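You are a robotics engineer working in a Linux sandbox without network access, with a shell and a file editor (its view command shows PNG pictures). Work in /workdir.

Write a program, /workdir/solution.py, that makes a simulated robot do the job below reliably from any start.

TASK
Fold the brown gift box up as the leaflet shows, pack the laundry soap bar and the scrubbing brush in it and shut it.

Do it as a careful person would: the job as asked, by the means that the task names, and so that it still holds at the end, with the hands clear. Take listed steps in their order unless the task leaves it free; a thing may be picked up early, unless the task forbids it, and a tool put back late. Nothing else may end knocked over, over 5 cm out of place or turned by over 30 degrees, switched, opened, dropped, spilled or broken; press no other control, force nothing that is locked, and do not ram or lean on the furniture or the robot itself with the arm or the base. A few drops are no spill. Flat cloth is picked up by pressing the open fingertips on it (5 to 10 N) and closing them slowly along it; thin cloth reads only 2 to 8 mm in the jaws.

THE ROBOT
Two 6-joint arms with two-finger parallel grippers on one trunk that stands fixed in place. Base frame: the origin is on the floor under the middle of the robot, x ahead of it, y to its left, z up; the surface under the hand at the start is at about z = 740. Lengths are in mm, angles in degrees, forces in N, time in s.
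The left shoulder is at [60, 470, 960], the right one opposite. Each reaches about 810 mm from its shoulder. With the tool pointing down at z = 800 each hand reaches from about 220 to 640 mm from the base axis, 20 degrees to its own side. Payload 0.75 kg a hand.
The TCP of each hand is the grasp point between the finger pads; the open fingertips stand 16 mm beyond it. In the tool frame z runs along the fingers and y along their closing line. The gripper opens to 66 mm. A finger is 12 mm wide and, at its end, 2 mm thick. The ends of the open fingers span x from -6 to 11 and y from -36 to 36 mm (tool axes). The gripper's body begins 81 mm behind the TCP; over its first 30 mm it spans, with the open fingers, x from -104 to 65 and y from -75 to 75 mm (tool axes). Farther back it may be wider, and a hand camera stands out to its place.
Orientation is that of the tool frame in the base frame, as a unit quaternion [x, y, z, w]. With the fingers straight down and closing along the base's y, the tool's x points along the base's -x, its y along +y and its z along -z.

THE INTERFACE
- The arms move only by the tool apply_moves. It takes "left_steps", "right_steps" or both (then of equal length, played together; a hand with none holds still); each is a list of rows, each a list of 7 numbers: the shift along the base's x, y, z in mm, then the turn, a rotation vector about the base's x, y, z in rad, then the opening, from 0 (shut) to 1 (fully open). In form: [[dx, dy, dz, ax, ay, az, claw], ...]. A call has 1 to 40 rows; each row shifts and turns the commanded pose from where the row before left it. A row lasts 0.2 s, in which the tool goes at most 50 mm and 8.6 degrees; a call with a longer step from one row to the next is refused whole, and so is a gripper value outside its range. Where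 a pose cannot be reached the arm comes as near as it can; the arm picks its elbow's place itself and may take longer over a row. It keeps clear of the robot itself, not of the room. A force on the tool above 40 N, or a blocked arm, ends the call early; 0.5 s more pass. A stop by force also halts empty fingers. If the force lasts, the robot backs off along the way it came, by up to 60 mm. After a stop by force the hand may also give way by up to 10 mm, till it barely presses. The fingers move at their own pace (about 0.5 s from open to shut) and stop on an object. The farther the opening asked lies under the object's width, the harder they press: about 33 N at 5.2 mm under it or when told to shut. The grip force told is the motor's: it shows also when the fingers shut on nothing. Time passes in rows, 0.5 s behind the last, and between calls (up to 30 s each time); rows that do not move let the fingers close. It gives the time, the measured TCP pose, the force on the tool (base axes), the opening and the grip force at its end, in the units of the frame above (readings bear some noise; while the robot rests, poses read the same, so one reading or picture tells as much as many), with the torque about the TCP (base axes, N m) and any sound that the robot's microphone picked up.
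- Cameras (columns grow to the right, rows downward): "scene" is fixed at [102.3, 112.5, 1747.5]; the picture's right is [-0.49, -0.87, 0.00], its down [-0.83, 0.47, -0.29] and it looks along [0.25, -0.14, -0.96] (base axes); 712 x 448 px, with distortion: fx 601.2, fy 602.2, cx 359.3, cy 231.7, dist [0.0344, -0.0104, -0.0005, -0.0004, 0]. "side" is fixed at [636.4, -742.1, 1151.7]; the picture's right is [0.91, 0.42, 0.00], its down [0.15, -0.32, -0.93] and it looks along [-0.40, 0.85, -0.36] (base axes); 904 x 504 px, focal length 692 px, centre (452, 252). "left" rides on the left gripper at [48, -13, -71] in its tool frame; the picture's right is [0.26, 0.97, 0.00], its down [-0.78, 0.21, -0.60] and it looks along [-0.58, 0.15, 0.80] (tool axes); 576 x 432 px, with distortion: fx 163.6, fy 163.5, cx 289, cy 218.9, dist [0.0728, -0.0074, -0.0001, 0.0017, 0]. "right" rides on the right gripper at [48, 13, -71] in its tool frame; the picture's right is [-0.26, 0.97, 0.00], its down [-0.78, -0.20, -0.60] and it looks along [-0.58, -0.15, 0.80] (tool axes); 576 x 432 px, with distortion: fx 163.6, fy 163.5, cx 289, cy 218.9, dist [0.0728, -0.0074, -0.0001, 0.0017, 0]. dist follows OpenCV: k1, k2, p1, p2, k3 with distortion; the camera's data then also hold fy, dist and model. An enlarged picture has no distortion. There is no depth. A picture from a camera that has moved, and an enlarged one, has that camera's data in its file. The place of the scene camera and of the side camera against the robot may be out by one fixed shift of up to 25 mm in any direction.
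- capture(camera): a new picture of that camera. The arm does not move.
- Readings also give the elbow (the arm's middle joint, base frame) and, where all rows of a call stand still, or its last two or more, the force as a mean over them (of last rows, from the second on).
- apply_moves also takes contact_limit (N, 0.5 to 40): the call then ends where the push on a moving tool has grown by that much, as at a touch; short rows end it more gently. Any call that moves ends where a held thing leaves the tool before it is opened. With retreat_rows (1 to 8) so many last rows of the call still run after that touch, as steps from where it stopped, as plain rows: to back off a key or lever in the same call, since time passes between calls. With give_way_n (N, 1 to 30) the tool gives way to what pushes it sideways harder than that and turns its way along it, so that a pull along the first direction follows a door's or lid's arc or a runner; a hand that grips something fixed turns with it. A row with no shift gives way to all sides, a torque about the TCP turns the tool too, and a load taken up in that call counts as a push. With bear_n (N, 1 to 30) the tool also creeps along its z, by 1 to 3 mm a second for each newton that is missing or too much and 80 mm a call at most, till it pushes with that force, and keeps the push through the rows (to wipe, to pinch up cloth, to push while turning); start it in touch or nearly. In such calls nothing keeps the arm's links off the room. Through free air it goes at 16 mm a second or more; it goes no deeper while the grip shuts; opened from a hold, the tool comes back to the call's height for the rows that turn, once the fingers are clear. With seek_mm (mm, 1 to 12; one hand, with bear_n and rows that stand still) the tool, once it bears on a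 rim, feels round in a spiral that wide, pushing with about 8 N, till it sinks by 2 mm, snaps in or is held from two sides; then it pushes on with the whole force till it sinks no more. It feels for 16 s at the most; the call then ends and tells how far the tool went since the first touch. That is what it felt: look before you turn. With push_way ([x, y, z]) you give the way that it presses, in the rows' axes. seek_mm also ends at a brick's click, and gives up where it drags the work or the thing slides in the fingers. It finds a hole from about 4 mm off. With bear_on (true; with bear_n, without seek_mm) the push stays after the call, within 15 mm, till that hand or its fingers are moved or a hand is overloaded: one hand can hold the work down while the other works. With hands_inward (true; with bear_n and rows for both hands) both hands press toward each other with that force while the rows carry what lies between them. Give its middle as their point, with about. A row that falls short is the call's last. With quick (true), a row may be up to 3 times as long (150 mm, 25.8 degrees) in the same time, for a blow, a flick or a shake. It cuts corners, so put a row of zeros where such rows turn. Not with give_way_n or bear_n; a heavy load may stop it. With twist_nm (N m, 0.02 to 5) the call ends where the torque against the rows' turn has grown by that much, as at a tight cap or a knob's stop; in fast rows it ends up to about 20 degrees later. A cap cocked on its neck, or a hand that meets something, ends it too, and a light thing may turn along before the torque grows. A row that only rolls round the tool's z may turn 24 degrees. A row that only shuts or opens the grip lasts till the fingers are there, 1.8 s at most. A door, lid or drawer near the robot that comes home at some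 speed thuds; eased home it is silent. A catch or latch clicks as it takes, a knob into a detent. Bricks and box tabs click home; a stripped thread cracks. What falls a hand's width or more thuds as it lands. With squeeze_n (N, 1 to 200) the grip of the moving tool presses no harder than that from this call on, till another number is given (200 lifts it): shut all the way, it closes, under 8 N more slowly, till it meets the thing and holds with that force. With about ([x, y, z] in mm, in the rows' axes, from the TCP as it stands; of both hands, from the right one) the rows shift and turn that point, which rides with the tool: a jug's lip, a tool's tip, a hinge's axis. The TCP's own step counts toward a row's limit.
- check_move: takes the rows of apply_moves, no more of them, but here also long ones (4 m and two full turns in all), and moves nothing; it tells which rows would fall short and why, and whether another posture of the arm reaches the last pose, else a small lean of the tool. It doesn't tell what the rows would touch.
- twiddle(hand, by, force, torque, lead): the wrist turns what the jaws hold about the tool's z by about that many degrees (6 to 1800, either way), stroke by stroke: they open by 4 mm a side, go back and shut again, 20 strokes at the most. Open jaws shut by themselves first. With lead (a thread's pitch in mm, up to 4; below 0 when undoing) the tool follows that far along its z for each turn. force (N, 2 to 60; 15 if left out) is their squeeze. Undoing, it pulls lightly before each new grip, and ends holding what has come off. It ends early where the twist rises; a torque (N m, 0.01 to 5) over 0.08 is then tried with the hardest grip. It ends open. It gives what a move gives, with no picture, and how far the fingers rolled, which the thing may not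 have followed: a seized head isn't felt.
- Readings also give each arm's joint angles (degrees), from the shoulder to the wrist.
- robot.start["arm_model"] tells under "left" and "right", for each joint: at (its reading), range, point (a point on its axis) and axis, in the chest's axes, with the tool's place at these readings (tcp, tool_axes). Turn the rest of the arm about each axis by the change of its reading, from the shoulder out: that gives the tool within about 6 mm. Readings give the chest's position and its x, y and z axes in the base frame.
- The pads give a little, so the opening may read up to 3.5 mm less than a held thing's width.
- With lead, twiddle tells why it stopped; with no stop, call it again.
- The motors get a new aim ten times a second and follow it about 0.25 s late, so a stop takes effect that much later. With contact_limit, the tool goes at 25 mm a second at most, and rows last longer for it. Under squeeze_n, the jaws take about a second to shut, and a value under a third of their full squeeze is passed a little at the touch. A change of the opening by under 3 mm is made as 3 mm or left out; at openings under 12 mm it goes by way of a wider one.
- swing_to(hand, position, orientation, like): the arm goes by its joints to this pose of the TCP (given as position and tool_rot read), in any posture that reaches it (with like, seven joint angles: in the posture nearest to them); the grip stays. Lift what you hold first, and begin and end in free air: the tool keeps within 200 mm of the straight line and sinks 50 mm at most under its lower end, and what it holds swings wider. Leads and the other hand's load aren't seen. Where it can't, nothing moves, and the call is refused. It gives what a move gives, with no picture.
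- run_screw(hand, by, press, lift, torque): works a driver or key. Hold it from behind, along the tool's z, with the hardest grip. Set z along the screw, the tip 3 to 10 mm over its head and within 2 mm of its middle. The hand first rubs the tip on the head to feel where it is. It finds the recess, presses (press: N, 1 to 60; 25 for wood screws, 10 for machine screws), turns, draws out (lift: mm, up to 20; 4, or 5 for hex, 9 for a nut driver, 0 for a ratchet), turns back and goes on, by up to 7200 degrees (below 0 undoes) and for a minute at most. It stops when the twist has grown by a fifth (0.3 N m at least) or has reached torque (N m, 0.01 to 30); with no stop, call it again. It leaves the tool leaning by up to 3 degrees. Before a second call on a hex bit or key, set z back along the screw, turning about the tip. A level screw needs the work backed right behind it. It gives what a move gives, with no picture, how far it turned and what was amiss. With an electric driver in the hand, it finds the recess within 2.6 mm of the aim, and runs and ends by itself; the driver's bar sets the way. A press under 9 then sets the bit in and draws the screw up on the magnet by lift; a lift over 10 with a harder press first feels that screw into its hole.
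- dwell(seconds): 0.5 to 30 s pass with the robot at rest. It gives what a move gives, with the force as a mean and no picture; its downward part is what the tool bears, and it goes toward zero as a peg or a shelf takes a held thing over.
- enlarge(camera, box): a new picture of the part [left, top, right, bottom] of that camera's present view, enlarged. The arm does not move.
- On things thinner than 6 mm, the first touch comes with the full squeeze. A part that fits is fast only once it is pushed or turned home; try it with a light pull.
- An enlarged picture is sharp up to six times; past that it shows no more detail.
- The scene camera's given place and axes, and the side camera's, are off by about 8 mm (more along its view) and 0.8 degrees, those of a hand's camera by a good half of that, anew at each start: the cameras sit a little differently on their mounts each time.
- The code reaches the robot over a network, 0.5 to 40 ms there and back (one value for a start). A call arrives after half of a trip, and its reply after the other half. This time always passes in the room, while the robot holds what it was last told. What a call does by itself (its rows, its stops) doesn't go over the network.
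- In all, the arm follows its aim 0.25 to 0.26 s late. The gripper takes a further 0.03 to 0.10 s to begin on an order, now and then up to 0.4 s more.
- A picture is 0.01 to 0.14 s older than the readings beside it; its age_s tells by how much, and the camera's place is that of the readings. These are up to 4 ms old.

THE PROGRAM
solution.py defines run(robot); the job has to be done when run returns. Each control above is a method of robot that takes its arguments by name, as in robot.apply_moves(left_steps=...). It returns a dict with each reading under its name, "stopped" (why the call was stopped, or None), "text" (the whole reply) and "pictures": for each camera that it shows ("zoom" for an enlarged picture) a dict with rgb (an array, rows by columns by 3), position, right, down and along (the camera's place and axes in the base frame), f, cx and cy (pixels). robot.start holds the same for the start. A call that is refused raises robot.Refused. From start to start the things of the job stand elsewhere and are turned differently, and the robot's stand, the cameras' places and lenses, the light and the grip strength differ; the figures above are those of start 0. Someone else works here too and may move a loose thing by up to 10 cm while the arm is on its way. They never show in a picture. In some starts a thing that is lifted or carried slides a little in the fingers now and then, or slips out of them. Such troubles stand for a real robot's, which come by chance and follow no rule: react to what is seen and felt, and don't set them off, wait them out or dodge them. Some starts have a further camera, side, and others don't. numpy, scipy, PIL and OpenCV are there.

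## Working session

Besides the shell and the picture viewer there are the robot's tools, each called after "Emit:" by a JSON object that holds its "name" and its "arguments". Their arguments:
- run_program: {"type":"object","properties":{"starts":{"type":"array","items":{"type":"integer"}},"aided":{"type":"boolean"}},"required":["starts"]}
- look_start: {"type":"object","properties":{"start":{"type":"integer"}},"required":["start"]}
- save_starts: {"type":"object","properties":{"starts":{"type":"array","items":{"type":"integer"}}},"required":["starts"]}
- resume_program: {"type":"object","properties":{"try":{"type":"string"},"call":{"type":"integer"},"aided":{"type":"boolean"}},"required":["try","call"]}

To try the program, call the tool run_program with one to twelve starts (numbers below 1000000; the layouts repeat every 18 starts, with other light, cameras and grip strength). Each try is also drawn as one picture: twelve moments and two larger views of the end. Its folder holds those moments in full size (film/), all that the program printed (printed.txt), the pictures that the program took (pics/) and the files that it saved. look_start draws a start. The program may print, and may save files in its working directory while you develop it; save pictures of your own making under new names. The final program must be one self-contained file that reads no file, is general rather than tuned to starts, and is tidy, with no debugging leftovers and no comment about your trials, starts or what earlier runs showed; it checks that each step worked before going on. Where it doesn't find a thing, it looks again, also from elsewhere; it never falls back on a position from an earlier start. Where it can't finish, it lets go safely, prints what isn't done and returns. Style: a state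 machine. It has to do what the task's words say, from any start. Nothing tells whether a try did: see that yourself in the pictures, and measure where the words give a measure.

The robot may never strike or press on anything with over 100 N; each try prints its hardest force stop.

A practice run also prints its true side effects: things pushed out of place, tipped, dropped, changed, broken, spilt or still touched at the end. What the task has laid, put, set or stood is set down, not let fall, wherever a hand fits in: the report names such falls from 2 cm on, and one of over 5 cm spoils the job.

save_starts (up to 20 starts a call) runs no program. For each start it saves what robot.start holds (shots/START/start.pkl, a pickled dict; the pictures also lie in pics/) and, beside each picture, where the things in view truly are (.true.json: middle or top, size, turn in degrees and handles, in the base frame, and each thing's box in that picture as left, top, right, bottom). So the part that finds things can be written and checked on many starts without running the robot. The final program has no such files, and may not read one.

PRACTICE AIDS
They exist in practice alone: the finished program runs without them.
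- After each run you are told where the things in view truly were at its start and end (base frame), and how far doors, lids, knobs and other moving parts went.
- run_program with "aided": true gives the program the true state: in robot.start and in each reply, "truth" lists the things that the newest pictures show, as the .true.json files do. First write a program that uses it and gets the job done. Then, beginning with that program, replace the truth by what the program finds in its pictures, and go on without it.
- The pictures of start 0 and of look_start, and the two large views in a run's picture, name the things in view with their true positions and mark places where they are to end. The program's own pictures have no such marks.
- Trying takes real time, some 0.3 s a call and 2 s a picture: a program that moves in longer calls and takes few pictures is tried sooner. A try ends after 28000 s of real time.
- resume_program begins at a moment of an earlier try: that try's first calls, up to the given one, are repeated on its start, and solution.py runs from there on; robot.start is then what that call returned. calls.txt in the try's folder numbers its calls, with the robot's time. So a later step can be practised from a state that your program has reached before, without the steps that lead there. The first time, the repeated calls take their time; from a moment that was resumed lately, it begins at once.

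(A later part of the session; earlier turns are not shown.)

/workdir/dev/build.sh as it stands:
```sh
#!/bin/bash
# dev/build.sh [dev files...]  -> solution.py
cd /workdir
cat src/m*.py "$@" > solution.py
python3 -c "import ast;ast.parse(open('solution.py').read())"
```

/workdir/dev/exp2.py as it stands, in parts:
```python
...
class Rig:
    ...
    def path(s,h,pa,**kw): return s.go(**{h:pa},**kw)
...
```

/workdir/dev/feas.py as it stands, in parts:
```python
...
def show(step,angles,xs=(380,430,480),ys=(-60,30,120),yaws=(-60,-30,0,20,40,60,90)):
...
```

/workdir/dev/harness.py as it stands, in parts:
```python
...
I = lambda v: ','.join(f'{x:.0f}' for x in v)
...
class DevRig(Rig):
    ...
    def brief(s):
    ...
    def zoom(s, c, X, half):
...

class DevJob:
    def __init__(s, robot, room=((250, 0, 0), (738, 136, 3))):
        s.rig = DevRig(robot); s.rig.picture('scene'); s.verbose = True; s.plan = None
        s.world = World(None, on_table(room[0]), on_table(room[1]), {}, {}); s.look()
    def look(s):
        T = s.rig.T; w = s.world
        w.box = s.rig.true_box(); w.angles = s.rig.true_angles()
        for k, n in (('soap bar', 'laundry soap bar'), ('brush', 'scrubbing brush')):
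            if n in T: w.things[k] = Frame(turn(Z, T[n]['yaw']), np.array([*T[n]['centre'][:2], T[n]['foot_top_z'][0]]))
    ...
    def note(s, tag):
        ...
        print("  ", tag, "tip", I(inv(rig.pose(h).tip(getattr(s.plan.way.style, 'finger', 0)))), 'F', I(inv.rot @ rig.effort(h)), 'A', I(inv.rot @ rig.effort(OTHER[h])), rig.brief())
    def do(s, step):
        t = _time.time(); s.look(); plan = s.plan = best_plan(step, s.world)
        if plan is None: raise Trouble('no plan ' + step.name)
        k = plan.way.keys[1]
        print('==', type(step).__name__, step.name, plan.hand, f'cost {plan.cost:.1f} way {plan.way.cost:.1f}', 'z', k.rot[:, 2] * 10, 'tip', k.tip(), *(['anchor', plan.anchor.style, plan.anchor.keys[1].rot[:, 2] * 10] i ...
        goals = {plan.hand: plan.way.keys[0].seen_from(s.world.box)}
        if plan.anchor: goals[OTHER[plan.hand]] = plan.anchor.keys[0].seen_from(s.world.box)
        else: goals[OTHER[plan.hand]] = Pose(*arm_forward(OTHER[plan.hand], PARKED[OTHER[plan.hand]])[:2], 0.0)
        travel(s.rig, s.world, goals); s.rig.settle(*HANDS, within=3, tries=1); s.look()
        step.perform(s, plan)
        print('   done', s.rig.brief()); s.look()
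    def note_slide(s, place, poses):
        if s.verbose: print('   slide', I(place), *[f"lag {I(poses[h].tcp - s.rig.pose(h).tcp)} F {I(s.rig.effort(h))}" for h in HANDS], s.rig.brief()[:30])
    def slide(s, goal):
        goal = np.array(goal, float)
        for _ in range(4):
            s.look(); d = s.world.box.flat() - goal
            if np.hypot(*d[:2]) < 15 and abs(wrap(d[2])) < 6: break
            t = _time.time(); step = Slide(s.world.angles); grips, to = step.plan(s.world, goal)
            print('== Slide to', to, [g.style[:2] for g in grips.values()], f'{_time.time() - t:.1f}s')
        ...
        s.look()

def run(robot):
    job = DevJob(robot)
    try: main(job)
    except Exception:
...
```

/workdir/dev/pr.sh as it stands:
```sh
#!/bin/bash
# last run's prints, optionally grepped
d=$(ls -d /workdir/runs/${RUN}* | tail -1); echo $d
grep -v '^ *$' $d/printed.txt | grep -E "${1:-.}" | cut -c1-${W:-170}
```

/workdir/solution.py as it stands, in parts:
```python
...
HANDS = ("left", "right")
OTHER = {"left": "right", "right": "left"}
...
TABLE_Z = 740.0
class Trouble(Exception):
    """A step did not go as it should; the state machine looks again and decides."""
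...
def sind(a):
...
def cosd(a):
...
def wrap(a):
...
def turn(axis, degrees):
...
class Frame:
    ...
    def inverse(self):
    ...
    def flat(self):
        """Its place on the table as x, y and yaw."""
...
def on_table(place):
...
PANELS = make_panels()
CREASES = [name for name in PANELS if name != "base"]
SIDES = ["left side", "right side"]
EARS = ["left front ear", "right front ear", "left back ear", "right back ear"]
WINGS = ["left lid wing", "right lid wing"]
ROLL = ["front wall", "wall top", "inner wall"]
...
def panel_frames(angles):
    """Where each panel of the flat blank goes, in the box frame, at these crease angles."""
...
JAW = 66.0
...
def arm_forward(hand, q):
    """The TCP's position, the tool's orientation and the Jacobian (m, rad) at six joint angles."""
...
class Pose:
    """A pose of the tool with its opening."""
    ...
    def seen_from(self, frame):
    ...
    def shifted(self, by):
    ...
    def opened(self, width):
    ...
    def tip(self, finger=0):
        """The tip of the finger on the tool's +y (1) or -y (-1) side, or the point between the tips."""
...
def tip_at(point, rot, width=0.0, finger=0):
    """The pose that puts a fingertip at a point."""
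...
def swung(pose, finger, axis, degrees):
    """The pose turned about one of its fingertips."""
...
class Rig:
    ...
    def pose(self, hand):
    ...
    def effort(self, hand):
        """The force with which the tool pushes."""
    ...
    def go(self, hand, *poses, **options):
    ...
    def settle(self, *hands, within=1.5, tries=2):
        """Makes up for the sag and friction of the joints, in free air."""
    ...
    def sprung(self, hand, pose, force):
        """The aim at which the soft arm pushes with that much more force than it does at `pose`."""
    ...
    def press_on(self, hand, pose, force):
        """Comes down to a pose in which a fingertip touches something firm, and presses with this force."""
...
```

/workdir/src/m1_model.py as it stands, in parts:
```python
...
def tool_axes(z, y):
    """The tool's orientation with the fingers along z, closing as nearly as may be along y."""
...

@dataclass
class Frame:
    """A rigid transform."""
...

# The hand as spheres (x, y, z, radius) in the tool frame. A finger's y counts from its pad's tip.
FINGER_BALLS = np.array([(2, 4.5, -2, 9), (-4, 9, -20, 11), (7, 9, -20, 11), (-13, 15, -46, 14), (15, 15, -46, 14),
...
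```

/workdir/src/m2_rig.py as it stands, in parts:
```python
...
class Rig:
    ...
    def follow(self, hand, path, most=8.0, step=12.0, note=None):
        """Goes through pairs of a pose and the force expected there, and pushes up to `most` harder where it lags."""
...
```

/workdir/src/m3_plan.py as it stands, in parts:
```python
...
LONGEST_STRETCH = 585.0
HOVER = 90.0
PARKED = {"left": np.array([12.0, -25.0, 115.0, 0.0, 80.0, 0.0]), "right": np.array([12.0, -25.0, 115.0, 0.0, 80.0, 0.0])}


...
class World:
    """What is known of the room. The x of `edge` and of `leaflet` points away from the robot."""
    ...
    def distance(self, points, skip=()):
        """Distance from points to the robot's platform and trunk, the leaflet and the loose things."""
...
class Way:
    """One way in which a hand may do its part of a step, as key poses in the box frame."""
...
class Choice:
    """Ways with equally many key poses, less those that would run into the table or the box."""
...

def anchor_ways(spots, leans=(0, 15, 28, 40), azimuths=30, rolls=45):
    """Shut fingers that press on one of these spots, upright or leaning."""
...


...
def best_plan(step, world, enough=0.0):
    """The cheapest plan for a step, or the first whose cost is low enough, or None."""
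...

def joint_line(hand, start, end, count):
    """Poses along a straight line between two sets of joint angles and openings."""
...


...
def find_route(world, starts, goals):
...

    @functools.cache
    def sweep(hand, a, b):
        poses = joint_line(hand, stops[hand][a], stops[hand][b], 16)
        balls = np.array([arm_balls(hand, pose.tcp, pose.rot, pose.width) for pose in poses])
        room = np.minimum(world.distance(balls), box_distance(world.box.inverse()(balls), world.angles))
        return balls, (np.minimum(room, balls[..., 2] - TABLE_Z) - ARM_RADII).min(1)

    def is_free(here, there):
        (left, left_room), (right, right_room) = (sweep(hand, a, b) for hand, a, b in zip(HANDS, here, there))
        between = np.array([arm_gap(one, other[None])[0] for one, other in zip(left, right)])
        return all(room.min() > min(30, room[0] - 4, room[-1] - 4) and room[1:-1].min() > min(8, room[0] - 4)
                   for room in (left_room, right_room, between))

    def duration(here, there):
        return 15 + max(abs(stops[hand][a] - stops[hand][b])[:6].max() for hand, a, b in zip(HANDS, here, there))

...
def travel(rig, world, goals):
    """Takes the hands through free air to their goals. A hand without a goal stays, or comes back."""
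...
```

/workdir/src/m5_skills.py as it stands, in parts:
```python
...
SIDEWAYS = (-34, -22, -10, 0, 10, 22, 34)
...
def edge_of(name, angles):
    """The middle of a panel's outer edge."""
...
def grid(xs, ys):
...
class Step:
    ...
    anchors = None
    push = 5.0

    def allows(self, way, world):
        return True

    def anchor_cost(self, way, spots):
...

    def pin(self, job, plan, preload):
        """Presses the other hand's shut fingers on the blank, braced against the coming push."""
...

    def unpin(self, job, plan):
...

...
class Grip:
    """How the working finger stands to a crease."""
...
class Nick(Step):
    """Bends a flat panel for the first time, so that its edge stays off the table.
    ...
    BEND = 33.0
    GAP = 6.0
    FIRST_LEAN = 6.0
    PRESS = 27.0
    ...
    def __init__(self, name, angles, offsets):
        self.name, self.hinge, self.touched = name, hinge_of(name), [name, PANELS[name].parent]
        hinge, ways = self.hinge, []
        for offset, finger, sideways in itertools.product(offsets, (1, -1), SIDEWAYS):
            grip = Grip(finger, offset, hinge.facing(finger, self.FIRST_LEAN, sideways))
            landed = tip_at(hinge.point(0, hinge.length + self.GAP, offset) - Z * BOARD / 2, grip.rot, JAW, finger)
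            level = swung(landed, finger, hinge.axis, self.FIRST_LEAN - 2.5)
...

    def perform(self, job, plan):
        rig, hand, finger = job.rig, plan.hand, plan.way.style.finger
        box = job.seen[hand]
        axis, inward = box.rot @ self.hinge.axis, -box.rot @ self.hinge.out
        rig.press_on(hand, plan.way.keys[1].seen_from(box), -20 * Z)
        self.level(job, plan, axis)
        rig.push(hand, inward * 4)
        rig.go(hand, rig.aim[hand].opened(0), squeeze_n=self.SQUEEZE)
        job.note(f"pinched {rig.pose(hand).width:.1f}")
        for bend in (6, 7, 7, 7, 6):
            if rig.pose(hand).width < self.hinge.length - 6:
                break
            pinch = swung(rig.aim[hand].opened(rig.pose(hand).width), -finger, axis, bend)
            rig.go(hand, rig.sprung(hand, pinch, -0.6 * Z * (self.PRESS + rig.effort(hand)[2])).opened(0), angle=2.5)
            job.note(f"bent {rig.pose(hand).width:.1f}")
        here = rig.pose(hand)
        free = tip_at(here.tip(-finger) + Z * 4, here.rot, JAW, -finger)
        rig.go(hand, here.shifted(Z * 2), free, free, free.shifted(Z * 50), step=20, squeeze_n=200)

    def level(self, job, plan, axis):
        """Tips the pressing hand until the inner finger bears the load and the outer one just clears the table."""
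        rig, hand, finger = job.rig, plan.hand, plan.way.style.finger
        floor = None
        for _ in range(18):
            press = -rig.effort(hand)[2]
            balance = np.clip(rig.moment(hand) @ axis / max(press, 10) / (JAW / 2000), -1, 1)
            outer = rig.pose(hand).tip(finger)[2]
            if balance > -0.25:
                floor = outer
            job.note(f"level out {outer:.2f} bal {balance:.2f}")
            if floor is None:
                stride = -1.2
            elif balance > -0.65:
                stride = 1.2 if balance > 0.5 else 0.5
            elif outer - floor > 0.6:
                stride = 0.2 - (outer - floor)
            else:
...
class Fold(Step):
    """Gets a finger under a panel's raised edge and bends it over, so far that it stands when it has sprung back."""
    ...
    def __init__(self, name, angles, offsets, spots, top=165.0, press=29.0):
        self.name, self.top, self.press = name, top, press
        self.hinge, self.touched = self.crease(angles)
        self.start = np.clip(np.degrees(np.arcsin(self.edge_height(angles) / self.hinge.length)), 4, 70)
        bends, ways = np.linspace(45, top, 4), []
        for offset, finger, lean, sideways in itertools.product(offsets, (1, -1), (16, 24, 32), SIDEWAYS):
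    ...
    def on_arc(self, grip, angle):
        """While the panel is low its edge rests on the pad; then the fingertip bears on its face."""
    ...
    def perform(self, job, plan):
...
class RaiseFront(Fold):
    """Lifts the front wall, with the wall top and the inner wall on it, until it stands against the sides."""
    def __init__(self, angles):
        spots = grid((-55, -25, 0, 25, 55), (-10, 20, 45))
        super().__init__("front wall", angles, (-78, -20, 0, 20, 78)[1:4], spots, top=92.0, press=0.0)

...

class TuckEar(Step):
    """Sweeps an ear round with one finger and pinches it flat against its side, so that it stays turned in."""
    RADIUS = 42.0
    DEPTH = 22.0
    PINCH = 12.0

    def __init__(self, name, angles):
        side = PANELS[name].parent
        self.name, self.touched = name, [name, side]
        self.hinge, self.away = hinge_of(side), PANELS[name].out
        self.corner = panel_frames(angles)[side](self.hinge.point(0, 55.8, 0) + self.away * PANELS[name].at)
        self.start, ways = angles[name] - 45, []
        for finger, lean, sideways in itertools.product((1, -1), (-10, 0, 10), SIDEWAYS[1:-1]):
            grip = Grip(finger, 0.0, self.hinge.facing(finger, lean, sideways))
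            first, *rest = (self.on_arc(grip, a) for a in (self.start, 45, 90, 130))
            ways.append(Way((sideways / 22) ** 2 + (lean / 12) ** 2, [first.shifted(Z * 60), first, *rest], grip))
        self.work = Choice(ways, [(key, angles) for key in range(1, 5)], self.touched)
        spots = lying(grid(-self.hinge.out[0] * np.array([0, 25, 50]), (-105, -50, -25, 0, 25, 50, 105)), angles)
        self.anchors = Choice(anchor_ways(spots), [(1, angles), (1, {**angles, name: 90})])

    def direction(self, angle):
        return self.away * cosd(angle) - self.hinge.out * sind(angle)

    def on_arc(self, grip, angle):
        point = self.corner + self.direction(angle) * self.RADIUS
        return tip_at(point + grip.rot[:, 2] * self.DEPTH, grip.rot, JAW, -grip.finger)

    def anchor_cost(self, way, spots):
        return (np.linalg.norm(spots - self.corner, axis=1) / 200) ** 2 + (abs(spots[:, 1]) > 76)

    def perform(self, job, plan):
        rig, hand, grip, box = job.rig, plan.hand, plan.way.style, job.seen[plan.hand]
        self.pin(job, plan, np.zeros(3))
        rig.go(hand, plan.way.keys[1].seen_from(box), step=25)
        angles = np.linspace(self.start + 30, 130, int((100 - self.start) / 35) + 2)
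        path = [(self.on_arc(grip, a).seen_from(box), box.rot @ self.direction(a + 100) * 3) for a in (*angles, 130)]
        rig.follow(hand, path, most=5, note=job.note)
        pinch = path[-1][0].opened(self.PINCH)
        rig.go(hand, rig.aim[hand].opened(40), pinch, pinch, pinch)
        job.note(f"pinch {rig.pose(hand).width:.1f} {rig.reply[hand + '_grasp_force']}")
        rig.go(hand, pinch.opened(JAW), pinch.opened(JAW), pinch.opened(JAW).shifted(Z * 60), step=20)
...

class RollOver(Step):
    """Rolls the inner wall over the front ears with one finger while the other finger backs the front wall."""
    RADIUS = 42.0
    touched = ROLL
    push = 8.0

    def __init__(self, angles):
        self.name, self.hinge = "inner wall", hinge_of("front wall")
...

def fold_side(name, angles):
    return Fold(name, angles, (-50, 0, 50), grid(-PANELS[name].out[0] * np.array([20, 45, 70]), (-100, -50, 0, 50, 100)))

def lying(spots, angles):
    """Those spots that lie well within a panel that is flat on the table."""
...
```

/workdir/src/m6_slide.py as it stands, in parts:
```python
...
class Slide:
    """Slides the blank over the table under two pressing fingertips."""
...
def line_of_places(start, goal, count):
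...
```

```bash
cd /workdir
python3 - <<'E'
p='src/m5_skills.py'; s=open(p).read()
a=s.index("    def perform(self, job, plan):\n        rig, hand, finger = job.rig, plan.hand, plan.way.style.finger\n        box = job.seen[hand]\n        axis"); b=s.index("    def level(self")
s=s[:a]+'''    def perform(self, job, plan):
        rig, hand, finger = job.rig, plan.hand, plan.way.style.finger
        box = job.seen[hand]
        axis, inward = box.rot @ self.hinge.axis, -box.rot @ self.hinge.out
        landing = plan.way.keys[1].seen_from(box)
        for _ in range(3):
            rig.press_on(hand, landing, -20 * Z)
            self.level(job, plan, axis)
            rig.push(hand, inward * 4)
            rig.go(hand, rig.aim[hand].opened(0), squeeze_n=self.SQUEEZE)
            pinch = rig.pose(hand)
            job.note(f"pinched {pinch.width:.1f}")
            if not self.hinge.length - 20 < pinch.width < self.hinge.length - 1:
                break
            # The inner finger stands on the panel itself; the outer one has found the edge.
            self.let_go(rig, hand, finger)
            landing = tip_at(pinch.tip(finger) - inward * 3.5, turn(axis, -2) @ pinch.rot, JAW, finger)
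        else:
            raise Trouble(f"no pinch across the crease of the {self.name}")
        for bend in (6, 7, 7, 7, 6):
            if rig.pose(hand).width < self.hinge.length - 8:
                break
            pinch = swung(rig.aim[hand].opened(rig.pose(hand).width), -finger, axis, bend)
            rig.go(hand, rig.sprung(hand, pinch, -0.6 * Z * (self.PRESS + rig.effort(hand)[2])).opened(0), angle=2.5)
            job.note(f"bent {rig.pose(hand).width:.1f}")
        self.let_go(rig, hand, finger)
        rig.go(hand, rig.aim[hand].shifted(Z * 45), step=25)

    def let_go(self, rig, hand, finger):
        """Eases the grip and the press, and opens fully only when the inner finger is off the board."""
        here = rig.pose(hand)
        eased = tip_at(here.tip(-finger), here.rot, min(JAW, here.width + 5), -finger)
        rig.go(hand, eased, eased.shifted(Z * 12), step=14, squeeze_n=200)
        rig.go(hand, tip_at(here.tip(-finger) + Z * 14, here.rot, JAW, -finger))

'''+s[b:]
s=s.replace('''    GAP = 6.0
''','').replace("hinge.length + self.GAP, offset)","(hinge.length + JAW) / 2 + 0.7, offset)")
s=s.replace('''    def allows(self, way, world):
        return True
''','''    result = {}

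    def allows(self, way, world):
        return True
''').replace('''    push = 5.0

    result''','''    push = 5.0
    result''')
s=s.replace('''        hinge, ways = self.hinge, []
        for offset, finger, sideways in itertools.product(offsets, (1, -1), SIDEWAYS):''','''        self.result = {name: 12.0}
        hinge, ways = self.hinge, []
        for offset, finger, sideways in itertools.product(offsets, (1, -1), SIDEWAYS):''')
s=s.replace('''        self.name, self.top, self.press = name, top, press
''','''        self.name, self.top, self.press = name, top, press
        self.result = {name: 0.57 * top - 7.5}
        self.result.update({ear: -35.0 for ear in EARS if PANELS[ear].parent == name})
''')
s=s.replace('''        self.name, self.touched = name, [name, side]
''','''        self.name, self.touched, self.result = name, [name, side], {name: 85.0}
''')
s=s.replace('''    touched = ROLL
    push = 8.0
''','''    touched = ROLL
    push = 8.0
    result = dict.fromkeys(ROLL, 90.0)
''').replace("(-78, -20, 0, 20, 78)[1:4]","(-20, 0, 20)")
a=s.index("def fold_side"); b=s.index("def lying")
s=s[:a]+s[b:]
open(p,'w').write(s)
E
cat >> src/m6_slide.py <<'E'


def rim_points(angles):
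    """Points along the edges of all panels, in the box frame."""
    points = []
    for name, frame in panel_frames(angles).items():
        corners = np.pad(PANELS[name].outline, ((0, 0), (0, 1)))
        for a, b in zip(corners, np.roll(corners, 1, 0)):
            points.extend(frame(np.linspace(a, b, int(np.linalg.norm(b - a) / 40) + 1, endpoint=False)))
    return np.array(points)


def room_at(world, rim, places):
    """How much room the box has round it at each of these places, and before it would tip off the table."""
    c, s = cosd(places[:, 2:]), sind(places[:, 2:])
    points = np.vstack([rim, rim.mean(0)])
    points = np.stack([places[:, :1] + c * points[:, 0] - s * points[:, 1], places[:, 1:2] + s * points[:, 0] + c * points[:, 1],
                       TABLE_Z + points[:, 2] + 0 * c], -1)
    middles = np.stack([points[:, -1], np.pad(places[:, :2], ((0, 0), (0, 1)))], 1)
    return np.minimum(world.distance(points).min(1), world.edge.inverse()(middles)[..., 0].min(1) - 45)


def choose_place(world, now, later):
    """The place to slide the box to, so that one of the steps `now` and as many as may be of `later` can be done."""
    here, rim = world.box.flat(), rim_points(world.angles)
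    least = min(12.0, room_at(world, rim, here[None])[0] - 1)

    def burden(place, bound):
        there = replace(world, box=on_table(place))
        total = np.hypot(*(place - here)[:2]) / 200 + abs(wrap(place[2] - here[2])) / 60
        if total > bound or room_at(world, rim, place[None])[0] < 20:
            return np.inf
        if not any(plan_cost(step, there) < EASY for step in now):
            return np.inf
        if room_at(world, rim, line_of_places(here, place, 16)).min() < least:
            return np.inf
        for step, weight in later:
            if total < bound:
                total += weight * plan_cost(step, there)
        return total

    best, bound = None, np.inf
    coarse = np.array(list(itertools.product(range(300, 620, 45), range(-300, 301, 60), range(0, 360, 18))), float)
    coarse = coarse[np.argsort(np.hypot(*(coarse - here).T[:2]) / 200 + abs(wrap(coarse[:, 2] - here[2])) / 60)]
    nudges = np.array(list(itertools.product((-22, 0, 22), (-30, 0, 30), (-9, 0, 9))), float)
    for places in (coarse[room_at(world, rim, coarse) > 20], here + 2 * nudges, None):
        for place in best + nudges if places is None and best is not None else () if places is None else places:
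            total = burden(place, bound)
            if total < bound:
                best, bound = place, total
    if best is None:
        raise Trouble("no place on the table suits the next step")
    return best
E
cat >> src/m3_plan.py <<'E'
E
python3 - <<'E'
p='/workdir/src/m3_plan.py'; s=open(p).read()
s=s.replace('''def joint_line(''','''def plan_cost(step, world):
    plan = best_plan(step, world, enough=1.2)
    return max(1.0, plan.cost) if plan and plan.cost < BEARABLE else 2 * BEARABLE


def joint_line(''').replace("HOVER = 90.0\n","HOVER = 90.0\nEASY, BEARABLE = 3.0, 4.0  # costs of plans\n")
open(p,'w').write(s)
E
cat > src/m7_job.py <<'E'


# ---------------------------------------------------------------- what is still to be folded

def side_steps(angles):
    steps = []
    for name in SIDES:
        if angles[name] < 5:
            steps.append(Nick(name, angles, (-40, 0, 40)))
        elif angles[name] < 76:
            spots = grid(-PANELS[name].out[0] * np.array([20, 45, 70]), (-100, -50, 0, 50, 100))
            steps.append(Fold(name, angles, (-50, 0, 50), spots))
    return steps


def ear_steps(angles):
    return [TuckEar(name, angles) for name in EARS if angles[name] < 70]


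def front_steps(angles):
    if edge_of("inner wall", angles)[2] < 6:
        return [Nick("inner wall", angles, (-15, 0, 15))]
    if angles["front wall"] < 30:
        return [RaiseFront(angles)]
    if angles["front wall"] < 82 or sum(angles[name] for name in ROLL) < 260:
        return [RollOver(angles)]
    return []


def lid_edge_steps(angles):
    steps = []
    for name in (*WINGS, "lid flap"):
        out = PANELS[name].out
        offsets = np.array([210.0, 222.0, 235.0]) * out[0] if name in WINGS else (-40, 0, 40)
        if angles[name] < 5:
            steps.append(Nick(name, angles, offsets))
        elif angles[name] < 82:
            spots = grid(-out[0] * np.array([20, 45, 65]), (110, 160, 205, 250)) if name in WINGS else grid((-50, 0, 50), (45, 105, 150))
            steps.append(Fold(name, angles, offsets, spots, top=175.0, press=22.0))
    return steps


FOLDING = [side_steps, ear_steps, front_steps, lid_edge_steps]


def steps_ahead(stage, angles):
    """The steps that will be needed in this stage and the next, each with its weight in choosing a place."""
    ahead = []
    for weight, wanted in zip((1.0, 0.3), FOLDING[FOLDING.index(stage):]):
        while steps := wanted(angles):
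            ahead += [(step, weight) for step in steps]
            for step in steps:
                angles = {**angles, **step.result}
    return ahead


class Job:
    def parked(self, hand):
        return Pose(*arm_forward(hand, PARKED[hand])[:2], 0.0)

    def slide_to(self, goal):
        step = Slide(self.world.angles)
        grips, place = step.plan(self.world, goal)
        travel(self.rig, self.world, {hand: grips[hand].keys[0].seen_from(self.world.box) for hand in HANDS})
        self.look()
        step.perform(self, grips, place)
        self.look()

    def carry_out(self, step, plan):
        other = OTHER[plan.hand]
        goals = {plan.hand: plan.way.keys[0].seen_from(self.world.box),
                 other: plan.anchor.keys[0].seen_from(self.world.box) if plan.anchor else self.parked(other)}
        travel(self.rig, self.world, goals)
        self.rig.settle(*HANDS, within=3, tries=1)
        self.look()
        step.perform(self, plan)
        self.look()

    def fold(self, stage):
        """Does one step of a stage, or slides the box to where one can be done. True once the stage is complete."""
        steps = stage(self.world.angles)
        plans = [(plan, step) for step in steps if (plan := best_plan(step, self.world)) and plan.cost < BEARABLE]
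        if plans:
            plan, step = min(plans, key=lambda pair: pair[0].cost)
            self.carry_out(step, plan)
        elif steps:
            self.slide_to(choose_place(self.world, steps, steps_ahead(stage, self.world.angles)))
        return not steps
E
python3 - <<'E'
p='/workdir/dev/harness.py'; s=open(p).read()
s=s.replace("class DevJob:","class DevJob(Job):")
a=s.index("    def do(s, step):"); b=s.index("    def note_slide")
s=s[:a]+'''    def carry_out(s, step, plan):
        s.plan = plan; k = plan.way.keys[1]
        print('==', type(step).__name__, step.name, plan.hand, f'cost {plan.cost:.1f}', 'z', I(k.rot[:, 2] * 10), 'tip', I(k.tip()), *(['anchor', I(plan.anchor.style), I(plan.anchor.keys[1].rot[:, 2] * 10)] if plan.anchor else []))
        super().carry_out(step, plan); print('   done', s.rig.brief())
    def slide_to(s, goal):
        print('== Slide', I(goal), f'cpu {_time.process_time():.0f}'); super().slide_to(np.array(goal, float)); print('   done', s.rig.brief())
    def stage(s, stage, most=14):
        for _ in range(most):
            if s.fold(stage): return
        raise Trouble('too many steps')
'''+s[b:]
a=s.index("    def slide(s, goal)"); b=s.index("def run(robot)")
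s=s[:a]+"\n"+s[b:]
open(p,'w').write(s)
E
cat > dev/t1.py <<'E'

def roll_experiment(job, step, plan):
    rig, hand, grip, box = job.rig, plan.hand, plan.way.style, job.seen[plan.hand]
    job.rig.zoom('side', job.world.box([0, 0, 30]), 150)
    end = step.on_arc(grip, 180).seen_from(box)
    for w in (14, 10, 6):
        rig.go(hand, rig.sprung(hand, end, box.rot @ Y * 5).opened(w)); job.note(f'w {rig.pose(hand).width} {rig.reply[hand + "_grasp_force"]}')
    job.rig.zoom('side', job.world.box([0, 0, 30]), 150)
    rig.go(hand, end.opened(40), end.opened(40), end.opened(40).shifted(Z * 70), step=15); job.note('open')
DevJob.roll_experiment = roll_experiment

def main(job):
    job.world.edge = on_table((206, 0, 0)); job.world.leaflet = on_table((674, -12, 12))
    for stage in FOLDING[:3]:
        job.stage(stage, 9); job.rig.zoom('side', job.world.box([0, 0, 30]), 200)
E
dev/build.sh dev/harness.py dev/t1.py && cat > dev/dry.py <<'E'
import sys,time; sys.path.insert(0,'/workdir')
from solution import *
def dry(place,edge,leaflet,things,stages=FOLDING,quiet=False):
    w=World(on_table(place),on_table(edge),on_table(leaflet),things,{k:0.0 for k in CREASES}); out=[]
    for stage in stages:
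        for n in range(14):
            steps=stage(w.angles)
            if not steps: break
            plans=[(p,s) for s in steps if (p:=best_plan(s,w)) and p.cost<BEARABLE]
            if plans:
                p,s=min(plans,key=lambda x:x[0].cost); w.angles={**w.angles,**s.result}; out.append(f"{type(s).__name__[0]}{''.join(x[0] for x in s.name.split())}:{p.hand[0]}{p.cost:.1f}")
            else:
                t=time.time()
                try:
                    goal=choose_place(w,steps,steps_ahead(stage,w.angles)); g,to=Slide(w.angles).plan(w,goal)
                except Trouble as e: print(' '.join(out),'FAIL',e); return
                w.box=on_table(to); out.append(f"\n  [{I(goal)}{'' if np.allclose(to[:2],goal[:2]) else ' got '+I(to)} {time.time()-t:.0f}s]")
    print(' '.join(out))
if __name__=='__main__':
    th={'soap bar':on_table((357,-330,12)),'brush':on_table((336,-225,8))}
    dry((398,58,38),(206,0,0),(674,-12,12),th)
E
python3 dev/dry.py
```

```text
Still running in the background as job /tmp/bash_jobs.1000/a9255d22c3f2 (pid 3916).
```

```bash
cd /workdir && kill -- -$(cat /tmp/bash_jobs.1000/a9255d22c3f2/pid); python3 - <<'E'
p='src/m7_job.py'; s=open(p).read()
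a=s.index("def front_steps"); b=s.index("def lid_edge_steps")
s=s[:a]+'''def front_steps(angles):
    if angles["front wall"] > 82 and sum(angles[name] for name in ROLL) > 260:
        return []
    if angles["front wall"] > 30:
        return [RollOver(angles)]
    if edge_of("inner wall", angles)[2] > 6:
        return [RaiseFront(angles)]
    return [Nick("inner wall", angles, (-15, 0, 15))]


'''+s[b:]
open(p,'w').write(s)
E
dev/build.sh dev/harness.py dev/t1.py && timeout 200 python3 dev/dry.py
```

```text
Nrs:l0.2 Nls:l0.2 Frs:l0.7 Fls:r2.1 Tlfe:r0.9 Trbe:l1.0 Trfe:l4.0 
  [457,-60,27 11s] Tlbe:r2.3 Niw:r0.7 Rfw:r1.1 Riw:r2.4 Nlf:l0.2 Flf:l0.6 Nrlw:l1.1 Frlw:l0.8 Nllw:l1.9 
  [525,-30,63 14s] Fllw:r1.9
```

Emit:
{"name": "run_program", "arguments": {"starts": [15], "aided": true}}

```text
start 15: the program ran to its end; ended at 139 s after 114 calls; force stops 0; side effects: gift box left front ear is still touched; picture: runs/033_start15/film.png
truly, at the start (base frame, mm): brown gift box middle [398.0, 58.0, 741.0], turned 38.0 degrees; laundry soap bar middle [357.0, -330.0, 754.0], turned 12.0 degrees; brown gift box inside top [397.0, 60.0, 743.0], turned 38.0 degrees; scrubbing brush middle [336.0, -225.0, 755.0], turned 8.0 degrees; brown gift box back wall middle [333.0, 141.0, 741.0], turned to -0.0 degrees (shut 90.0, open 0.0); brown gift box left back ear middle [240.0, 65.0, 741.0], turned to 0.0 degrees (shut 90.0, open 0.0); brown gift box left side middle [303.0, -16.0, 741.0], turned to 0.0 degrees (shut 90.0, open 0.0); brown gift box lid middle [271.0, 220.0, 741.0], turned to -0.0 degrees (shut 90.0, open 0.0); brown gift box right back ear middle [429.0, 213.0, 741.0], turned to 0.0 degrees (shut 90.0, open 0.0); brown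 gift box right side middle [493.0, 133.0, 741.0], turned to -0.0 degrees (shut 90.0, open 0.0); brown gift box left lid wing middle [184.0, 156.0, 741.0], turned to 0.0 degrees (shut 90.0, open 0.0); brown gift box left front ear middle [367.0, -96.0, 741.0], turned to -0.0 degrees (shut 90.0, open 0.0); brown gift box front wall middle [463.0, -24.0, 741.0], turned to -0.0 degrees (shut 90.0, open 0.0); brown gift box right lid wing middle [355.0, 290.0, 741.0], turned to 0.0 degrees (shut 90.0, open 0.0); brown gift box wall top middle [483.0, -50.0, 741.0], turned to -0.0 degrees (shut 90.0, open 0.0); brown gift box right front ear middle [556.0, 52.0, 741.0], turned to -0.0 degrees (shut 90.0, open 0.0)
truly, at the end (base frame, mm): brown gift box middle [405.0, 64.0, 746.0], turned 40.0 degrees; laundry soap bar middle [357.0, -330.0, 754.0], turned 12.0 degrees; brown gift box inside top [404.0, 65.0, 748.0], turned 40.0 degrees; scrubbing brush middle [336.0, -225.0, 755.0], turned 8.0 degrees; brown gift box left front ear middle [418.0, -55.0, 770.0], turned to 22.6 degrees (shut 90.0, open 0.0); brown gift box right side middle [475.0, 126.0, 775.0], turned to 86.2 degrees (shut 90.0, open 0.0); brown gift box right back ear middle [424.0, 210.0, 768.0], turned to -33.4 degrees (shut 90.0, open 0.0); brown gift box back wall middle [337.0, 144.0, 742.0], turned to 3.5 degrees (shut 90.0, open 0.0); brown gift box front wall middle [473.0, -16.0, 746.0], turned to -12.4 degrees (shut 90.0, open 0.0); brown gift box wall top middle [493.0, -40.0, 742.0], turned to 6.0 degrees (shut 90.0, open 0.0); brown gift box left side middle [346.0, 15.0, 770.0], turned to 122.1 degrees (shut 90.0, open 0.0); brown gift box inner wall middle [513.0, -64.0, 742.0], turned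 to 3.0 degrees (shut 90.0, open 0.0); brown gift box right front ear middle [550.0, 62.0, 779.0], turned to -33.5 degrees (shut 90.0, open 0.0); brown gift box left back ear middle [273.0, 85.0, 771.0], turned to -25.4 degrees (shut 90.0, open 0.0); brown gift box lid middle [272.0, 220.0, 742.0], turned to -0.0 degrees (shut 90.0, open 0.0); brown gift box right lid wing middle [353.0, 293.0, 741.0], turned to 0.0 degrees (shut 90.0, open 0.0)
truly, parts that move: brown gift box back wall turns from 90 (shut) to 0 (open) degrees: -0 at the start, -0 to 3.5 on the way, 3.5 at the end; brown gift box left back ear turns from 90 (shut) to 0 (open) degrees: 0 at the start, -46.7 to 0.4 on the way, -25.4 at the end; brown gift box left side turns from 90 (shut) to 0 (open) degrees: 0 at the start, 0 to 152.2 on the way, 122.1 at the end; brown gift box lid turns from 90 (shut) to 0 (open) degrees: -0 at the start, -0.2 to -0 on the way, -0 at the end; brown gift box right back ear turns from 90 (shut) to 0 (open) degrees: 0 at the start, -56.9 to 0 on the way, -33.4 at the end; brown gift box right side turns from 90 (shut) to 0 (open) degrees: -0 at the start, -0 to 155.7 on the way, 86.2 at the end; brown gift box left lid wing turns from 90 (shut) to 0 (open) degrees: 0 at the start, 0 to 0 on the way, 0 at the end; brown gift box left front ear turns from 90 (shut) to 0 (open) degrees: -0 at the start, -46.8 to 22.7 on the way, 22.6 at the end
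```

```bash
cd /workdir; W=150 dev/pr.sh | grep -v -E '^   (slide|bent|level)'
```

```text
/workdir/runs/033_start15
== Nick right side left cost 0.2 z -1,0,-10 tip 121,40,3
   pinched 58.5 tip 147,41,0 F -4,0,-25 A -3,1,-2 t=18 #14 (398,58,38) 
   done t=28 #22 (396,59,38) rs=11
== Nick left side left cost 0.2 z 1,-2,-10 tip -121,1,3
   pinched 64.4 tip -151,-0,4 F 4,2,-28 A -3,3,-2 t=48 #38 (398,58,39) rs=11
   done t=58 #46 (398,60,38) ls=10 rs=11
== Fold right side left cost 0.7 z -5,-1,-8 tip 149,51,12 anchor -70,50,3 2,1,-10
   lag [-5. -3. -0.] tip 146,50,4 F -8,4,-0 A 5,1,-33 t=75 #56 (399,62,38) ls=10 rs=12
   lag [ 3.  2. 10.] tip 134,51,5 F -10,6,3 A 6,2,-31 t=76 #57 (399,62,38) ls=10 rs=24
   lag [ 6.  3. 11.] tip 119,51,21 F -8,7,5 A 4,0,-30 t=77 #58 (399,62,38) ls=10 rs=48
   lag [-0. -3. 11.] tip 113,52,32 F -9,10,5 A 6,1,-34 t=78 #59 (399,62,38^2) ls=10 rs=55
   lag [-2. -5. 10.] tip 99,53,38 F -10,7,5 A 6,1,-26 t=79 #60 (399,62,38^2) ls=10 rs=84
   lag [ 2. -2. 10.] tip 77,53,35 F -8,7,2 A 3,-1,-27 t=80 #61 (399,62,38) ls=10 rs=122
   lag [-4. -7.  7.] tip 70,54,30 F -8,6,-2 A 4,0,-27 t=81 #62 (399,62,38) ls=10 rs=135 rfe=-1.2 rbe=-1.2
   lag [-11. -12.  -2.] tip 67,53,27 F -9,-2,-11 A 5,0,-31 t=82 #63 (399,62,38) ls=10 rs=142 rfe=-16.0 rbe=-16.0
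   press tip 67,53,27 F -5,-1,-12 A 5,-0,-30 t=83 #64 (399,62,38) ls=10 rs=143 rfe=-17.6 rbe=-17.5
   press tip 66,53,25 F -8,3,-17 A 5,1,-28 t=84 #65 (399,62,38) ls=10 rs=146 rfe=-23.1 rbe=-23.0
   press tip 65,53,23 F -9,1,-23 A 5,1,-29 t=84 #66 (399,62,38) ls=10 rs=149 rfe=-33.2 rbe=-33.2
   press tip 63,53,20 F -8,4,-21 A 6,1,-32 t=85 #67 (399,62,38) ls=10 rs=156 rfe=-56.9 rbe=-56.9
   done t=90 #71 (398,60,38) ls=10 rs=86 rfe=-33.5 rbe=-33.5
== Fold left side right cost 2.1 z 4,0,-9 tip -150,-50,10 anchor 45,0,3 -1,-2,-10
   lag [ 0. -1. -2.] tip -145,-49,5 F 22,5,-10 A -3,2,-25 t=105 #82 (399,58,38) ls=7.7 rs=86 rfe=-33.5 rbe=-33.5
   lag [3. 2. 6.] tip -145,-50,6 F 19,4,-3 A -4,1,-29 t=106 #83 (399,58,38) ls=8.6 rs=86 rfe=-33.5 rbe=-33.5
   lag [ 5.  6. 16.] tip -138,-52,15 F 17,3,0 A -4,-1,-29 t=107 #84 (402,60,39) ls=18 rs=85 rfe=-33.5 rbe=-33.5
   lag [-3. -2.  4.] tip -108,-50,39 F 5,1,5 A -3,-2,-33 t=108 #85 (403,62,40) ls=58 rs=85 rfe=-33.5 rbe=-33.5
   lag [-1. -1.  1.] tip -94,-50,46 F 9,3,1 A -3,-2,-30 t=109 #86 (403,61,40) ls=78 rs=85 rfe=-33.5 rbe=-33.5
   lag [-1. -1. -1.] tip -76,-50,47 F 7,2,-5 A -4,-0,-29 t=110 #87 (403,61,40) ls=103 rs=85 rfe=-33.5 rbe=-33.5
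   lag [ 0. -1.  1.] tip -62,-49,37 F 6,2,-6 A -4,0,-30 t=111 #88 (403,61,40) ls=127 rs=85 rfe=-33.5 rbe=-33.5
   lag [ 2.  0. -4.] tip -54,-49,29 F 18,6,-20 A -4,2,-28 t=112 #89 (403,61,40) ls=144 lfe=-15.2 lbe=-15.2 rs=85 rfe=-33.5 rbe=-33.5
   press tip -54,-49,27 F 8,0,-15 A -4,0,-31 t=112 #90 (403,61,40) ls=146 lfe=-26.1 lbe=-26.1 rs=85 rfe=-33.5 rbe=-33.5
   press tip -54,-49,26 F 5,-1,-19 A -5,1,-30 t=113 #91 (403,61,40) ls=148 lfe=-28.9 lbe=-28.8 rs=85 rfe=-33.5 rbe=-33.5
   press tip -53,-49,25 F 3,-2,-22 A -5,-0,-28 t=114 #92 (403,61,40) ls=149 lfe=-33.7 lbe=-33.6 rs=85 rfe=-33.5 rbe=-33.5
   press tip -52,-49,24 F 1,-1,-21 A -5,1,-32 t=114 #93 (403,61,40) ls=152 lfe=-46.8 lbe=-46.7 rs=85 rfe=-33.5 rbe=-33.5
   done t=120 #97 (402,62,40) ls=84 lfe=-25.5 lbe=-25.5 rs=85 rfe=-33.5 rbe=-33.5
== TuckEar left front ear right cost 0.9 z 0,0,-10 tip -170,-87,35 anchor 50,25,3 0,0,-10
   lag [ -6.  -0. -10.] tip -186,-109,44 F 5,1,-1 A 0,-2,-26 t=132 #108 (403,61,40) ls=84 lfe=-22.8 lbe=-25.5 rs=85 rfe=-33.5 rbe=-33.5
   lag [-1. -4. -7.] tip -165,-113,41 F 6,1,-2 A 0,0,-27 t=133 #109 (403,61,40) ls=89 lfe=2.5 lbe=-25.5 rs=85 rfe=-33.5 rbe=-33.5
   lag [-0. -1. -5.] tip -142,-109,40 F 10,3,-5 A 1,-2,-32 t=134 #110 (403,61,40^1) fw=-2.1 wt=1.6 ls=102 lfe=16 lbe=-25.5 rs=85 rfe=-33.5 rbe=-33.5
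   lag [-8. 10. -3.] tip -126,-105,38 F 13,7,-4 A -1,-3,-33 t=136 #111 (403,61,40^2) fw=-9.0 wt=6.1 bw=2.4 ls=121 lfe=18 lbe=-25.5 rs=85 rfe=-33.5 rbe
   lag [-22.  27.  -3.] tip -120,-102,38 F 22,14,-12 A -0,-4,-36 t=137 #112 (403,62,40^3) fw=-11.3 wt=8.1 bw=3.1 ls=124 lfe=20 lbe=-25.5 rs=86 rfe=-33
   lag [-43.  35.  -3.] tip -119,-97,38 F 6,16,-10 A -0,-4,-35 t=138 #113 (404,62,40^3) fw=-12.6 wt=9 bw=3.4 ls=122 lfe=23 lbe=-25.4 rs=86 rfe=-33.5 r
   NOTE stops so far: 1
   NOTE stopped in row 1 (right hand): the arm was blocked (hand on something outside); the commanded pose is now the measured one
elf, plan)
    ~~~~~~~~~~~~^^^^^^^^^^^^
  File "solution.py", line 878, in perform
    rig.follow(hand, path, most=5, note=job.note)
    ~~~~~~~~~~^^^^^^^^^^^^^^^^^^^^^^^^^^^^^^^^^^^
  File "solution.py", line 382, in follow
    self.go(hand, self.sprung(hand, pose, force + extra), step=step)
    ~~~~~~~^^^^^^^^^^^^^^^^^^^^^^^^^^^^^^^^^^^^^^^^^^^^^^^^^^^^^^^^^
  File "solution.py", line 347, in go
    self.move({hand: poses}, **options)
    ~~~~~~~~~^^^^^^^^^^^^^^^^^^^^^^^^^^
  File "solution.py", line 344, in move
    raise Trouble(reply["stopped"])
<run_path>.Trouble: stopped in row 1 (right hand): the arm was blocked (hand on something outside); the commanded pose is now the measured one
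END t=139 #114 (405,64,40^3) fw=-12.5 wt=6.0 iw=3.0 bw=3.5 ls=122 lfe=23 lbe=-25.4 rs=86 rfe=-33.5 rbe=-33.4
```

```bash
cd /workdir
python3 - <<'E'
p='src/m5_skills.py'; s=open(p).read()
a=s.index("class TuckEar"); b=s.index("class RollOver")
s=s[:a]+'''class TuckEar(Step):
    """Sweeps an ear round until it nearly lies against its side, so that it stays turned in.

    A push on the ear's top edge would tip the side over at first, so the sweep begins low, with the fingertip.
    """
    RADIUS = 44.0
    TOP = 55.8
    LAST = 168.0

    def __init__(self, name, angles):
        side = PANELS[name].parent
        self.name, self.touched, self.result = name, [name, side], {name: 88.0}
        self.up, self.away = PANELS[side].out, PANELS[name].out
        self.frame = functools.cache(lambda a: panel_frames({side: angles[side] + np.interp(a, (60, 140), (2, -6)), name: a})[name])
        self.start, ways = angles[name] - 22, []
        normals = np.array([self.frame(a).rot[:, 2] for a in (5, 55)])
        for (lean, rot), finger in itertools.product(tool_turns((10, 19, 28), 30, 20), (1, -1)):
            low = (FINGER_EDGES * (1, finger, 1) @ rot.T @ normals.T).max() < 0.04 or self.start > 30
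            if low and finger * rot[:, 1] @ normals[0] < -0.6:
                grip = Grip(finger, 0.0, rot)
                first, *rest = (self.on_arc(grip, a) for a in (self.start, 45, 90, 130, self.LAST))
                ways.append(Way((lean / 26) ** 2, [first.shifted(Z * 75), first, *rest], grip))
        self.work = Choice(ways, [(key, {**angles, side: 80}) for key in range(1, 6)], self.touched)
        spots = lying(grid(-self.up[0] * np.array([0, 25, 50]), (-105, -50, -25, 0, 25, 50, 105)), angles)
        self.anchors = Choice(anchor_ways(spots), [(1, angles), (1, {**angles, name: 90})])

    def on_arc(self, grip, angle):
        """The pose in which the finger just touches the ear at this angle."""
        frame, height = self.frame(angle), np.interp(angle, (60, 120), (17, 38))
        rot = (frame.rot.T @ grip.rot) * (1, grip.finger, 1)
        tips, edges = FINGER_CORNERS @ rot.T, FINGER_EDGES @ rot.T
        tops = tips + edges * ((self.TOP - height - tips @ self.up) / (edges @ self.up))[:, None]
        radius = self.RADIUS - np.interp(angle, (60, 120), (0, 1)) * (tops @ self.away).mean()
        tip = self.up * (91.5 + height) + self.away * (73.2 + radius) - Z * max(tips[:, 2].max(), tops[:, 2].max())
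        return tip_at(frame(tip), grip.rot, np.interp(angle, (115, 150), (38, 14)), grip.finger)

    def anchor_cost(self, way, spots):
        return (np.linalg.norm(spots - self.up * 91.5 - self.away * 73.2, axis=1) / 220) ** 2 + (abs(spots[:, 1]) > 76)

    def perform(self, job, plan):
        rig, hand, grip, box = job.rig, plan.hand, plan.way.style, job.seen[plan.hand]
        self.pin(job, plan, np.zeros(3))
        rig.go(hand, plan.way.keys[1].seen_from(box), step=25)
        angles = np.linspace(self.start, self.LAST, int((self.LAST - self.start) / 28) + 2)[1:]
        path = [(self.on_arc(grip, a).seen_from(box), box.rot @ self.frame(a).rot[:, 2] * 3) for a in (*angles, self.LAST)]
        rig.follow(hand, path, most=4, note=job.note)
        back = [self.on_arc(grip, a).seen_from(box) for a in (140, 115, 95)]
        rig.go(hand, *back, back[-1].shifted(Z * 65), step=20)
        self.unpin(job, plan)


'''+s[b:]
open(p,'w').write(s)
p='src/m3_plan.py'; s=open(p).read()
a=s.index("def anchor_ways"); b=s.index("@dataclass\nclass Plan")
s=s[:a]+'''@functools.cache
def tool_turns(leans, azimuths, rolls):
    """Orientations of the tool that point down, upright or leaning, each with its lean."""
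    return [(lean, tool_axes(turn(Z, azimuth) @ (sind(lean), 0, -cosd(lean)), Y) @ turn(Z, roll))
            for lean in leans for azimuth in range(0, 360, azimuths if lean else 360) for roll in range(0, 360, rolls)]


def anchor_ways(spots, leans=(0, 15, 28, 40), azimuths=30, rolls=45):
    """Shut fingers that press on one of these spots."""
    return [Way((lean / 35) ** 2, [tip_at(spot + Z * (HOVER - 20), rot), tip_at(spot, rot)], spot)
            for spot in spots for lean, rot in tool_turns(leans, azimuths, rolls)]


'''+s[b:]
open(p,'w').write(s)
p='src/m1_model.py'; s=open(p).read()
s=s.replace('''# The hand as spheres''','''# The corners of a fingertip, from the middle of its pad, and the edges that run from them toward the hand.
FINGER_CORNERS = np.array([(x, y, 0.0) for x in (-6, 6) for y in (0, 2)])
FINGER_EDGES = np.array([(x, y, -1.0) for x in (-0.34, 0.34) for y in (0.1, 0.45)])

# The hand as spheres''')
open(p,'w').write(s)
E
sed -i 's/angles\[name\] < 70\]/angles[name] < 78]/' src/m7_job.py
dev/build.sh dev/harness.py dev/t1.py && timeout 250 python3 - <<'E'
import sys; sys.path.insert(0,'/workdir/dev')
from feas import *
A={k:0.0 for k in CREASES}; A.update({s:85 for s in SIDES}); A.update({e:-33 for e in EARS})
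for e in EARS:
    t=time.time(); st=TuckEar(e,A); print(time.time()-t); show(st,A); A={**A,e:87}
w=st.work.ways[0]
for a in (-55,-20,10,45,70,90,110,130,150,168): p=st.on_arc(w.style,a); print(a,p.tip(w.style.finger),p.tip(-w.style.finger))
E
```

```text
0.6026482582092285
TuckEar left front ear 72 3505
380   -    -    -   1.3r 1.1r 1.1r 1.4r|  -    -    -   0.9r 1.1r 1.3r 2.3r|  -    -    -   1.2r 1.5r 2.8r  -  |
430  2.6l 3.3r 1.4r 1.4r 1.1r 1.1r 2.0r| 2.6l 3.2r 1.1r 0.9r 1.2r 1.4r 3.2r| 2.8l 4.4r 2.1r 1.9r 2.4r 3.4r  -  |
480  3.2l 3.8r 2.3r 1.5r 1.5r 1.8r 2.6r| 2.4l 2.9r 1.3r 1.2r 1.6r 2.5r  -  | 2.6l 3.7l 2.8r 2.8r 3.5r  -    -  |
5.7s
0.5630269050598145
TuckEar right front ear 72 3053
380  1.5r 1.3r 1.2r 3.0r  -    -   3.2l| 1.2r 1.2r 2.3r  -    -   2.8l 1.4l| 1.4r 2.2r  -    -   3.2l 3.2l 2.0l|
430  2.1r 1.5r 2.2r  -    -    -   4.0l| 1.2r 1.4r  -    -    -   4.9l 2.2l| 2.3r 3.4r  -    -    -   4.8l 2.2l|
480  2.9r 2.0r  -    -    -    -    -  | 1.9r 2.5r  -    -    -    -   3.0l| 2.7r  -    -    -    -   7.5l 3.5l|
1.9s
0.5819957256317139
TuckEar left back ear 72 2794
380  2.1l 1.9l  -    -    -    -   2.9r| 1.8l 1.6l  -    -    -    -   2.1r| 2.2l 2.1l  -    -    -    -   2.0r|
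430  2.4l 1.2l 1.3l 2.7l 2.6r 2.6r 2.8r| 1.2l 1.8l 1.3l 2.4l 3.5r 2.4r 2.3r| 2.3l 2.2l 2.8l 3.4l 5.5l 3.5r 2.6r|
480  3.4l 2.0l 1.6l 2.9l 2.6r 2.4r 2.9r| 1.8l 2.0l 1.6l 2.8l 3.5r 2.6r 2.4r| 2.8l 2.7l 3.0l 4.1l  -    -   2.8r|
7.1s
0.5795178413391113
TuckEar right back ear 72 2348
380  2.7r  -   3.3l 1.2l 1.3l 2.0l 2.0l| 4.5r  -   1.2l 1.2l 1.8l 2.0l 2.8l|  -   3.7l 1.6l 2.3l 2.3l 3.4l 3.7l|
430  4.7r  -    -   2.4l 1.4l 1.5l 2.2l|  -    -   2.7l 1.2l 1.5l 2.3l 2.9l|  -    -   2.8l 2.5l 2.9l 4.2l 3.0l|
480   -    -    -    -   2.5l 2.2l 1.7l|  -    -    -   2.4l 2.3l 2.7l 2.7l|  -    -   5.0l 3.3l 3.9l 4.6l 2.7l|
3.4s
-55 [138.3  84.2  16. ] [105.9  65.2  21.7]
-20 [115.9 111.4  17.1] [83.5 92.4 22.9]
10 [ 88.1 117.1  18.6] [55.7 98.1 24.3]
45 [ 63.4 106.4  19.9] [31.  87.4 25.6]
70 [53.1 97.5 24.6] [20.7 78.5 30.3]
90 [45.7 86.9 33.9] [13.3 67.9 39.6]
110 [44.6 69.6 42.8] [12.2 50.6 48.5]
130 [51.  52.7 47.1] [27.4 38.8 51.3]
150 [60.8 39.  46.1] [48.8 32.  48.2]
168 [73.2 29.8 43.7] [61.2 22.8 45.8]
```

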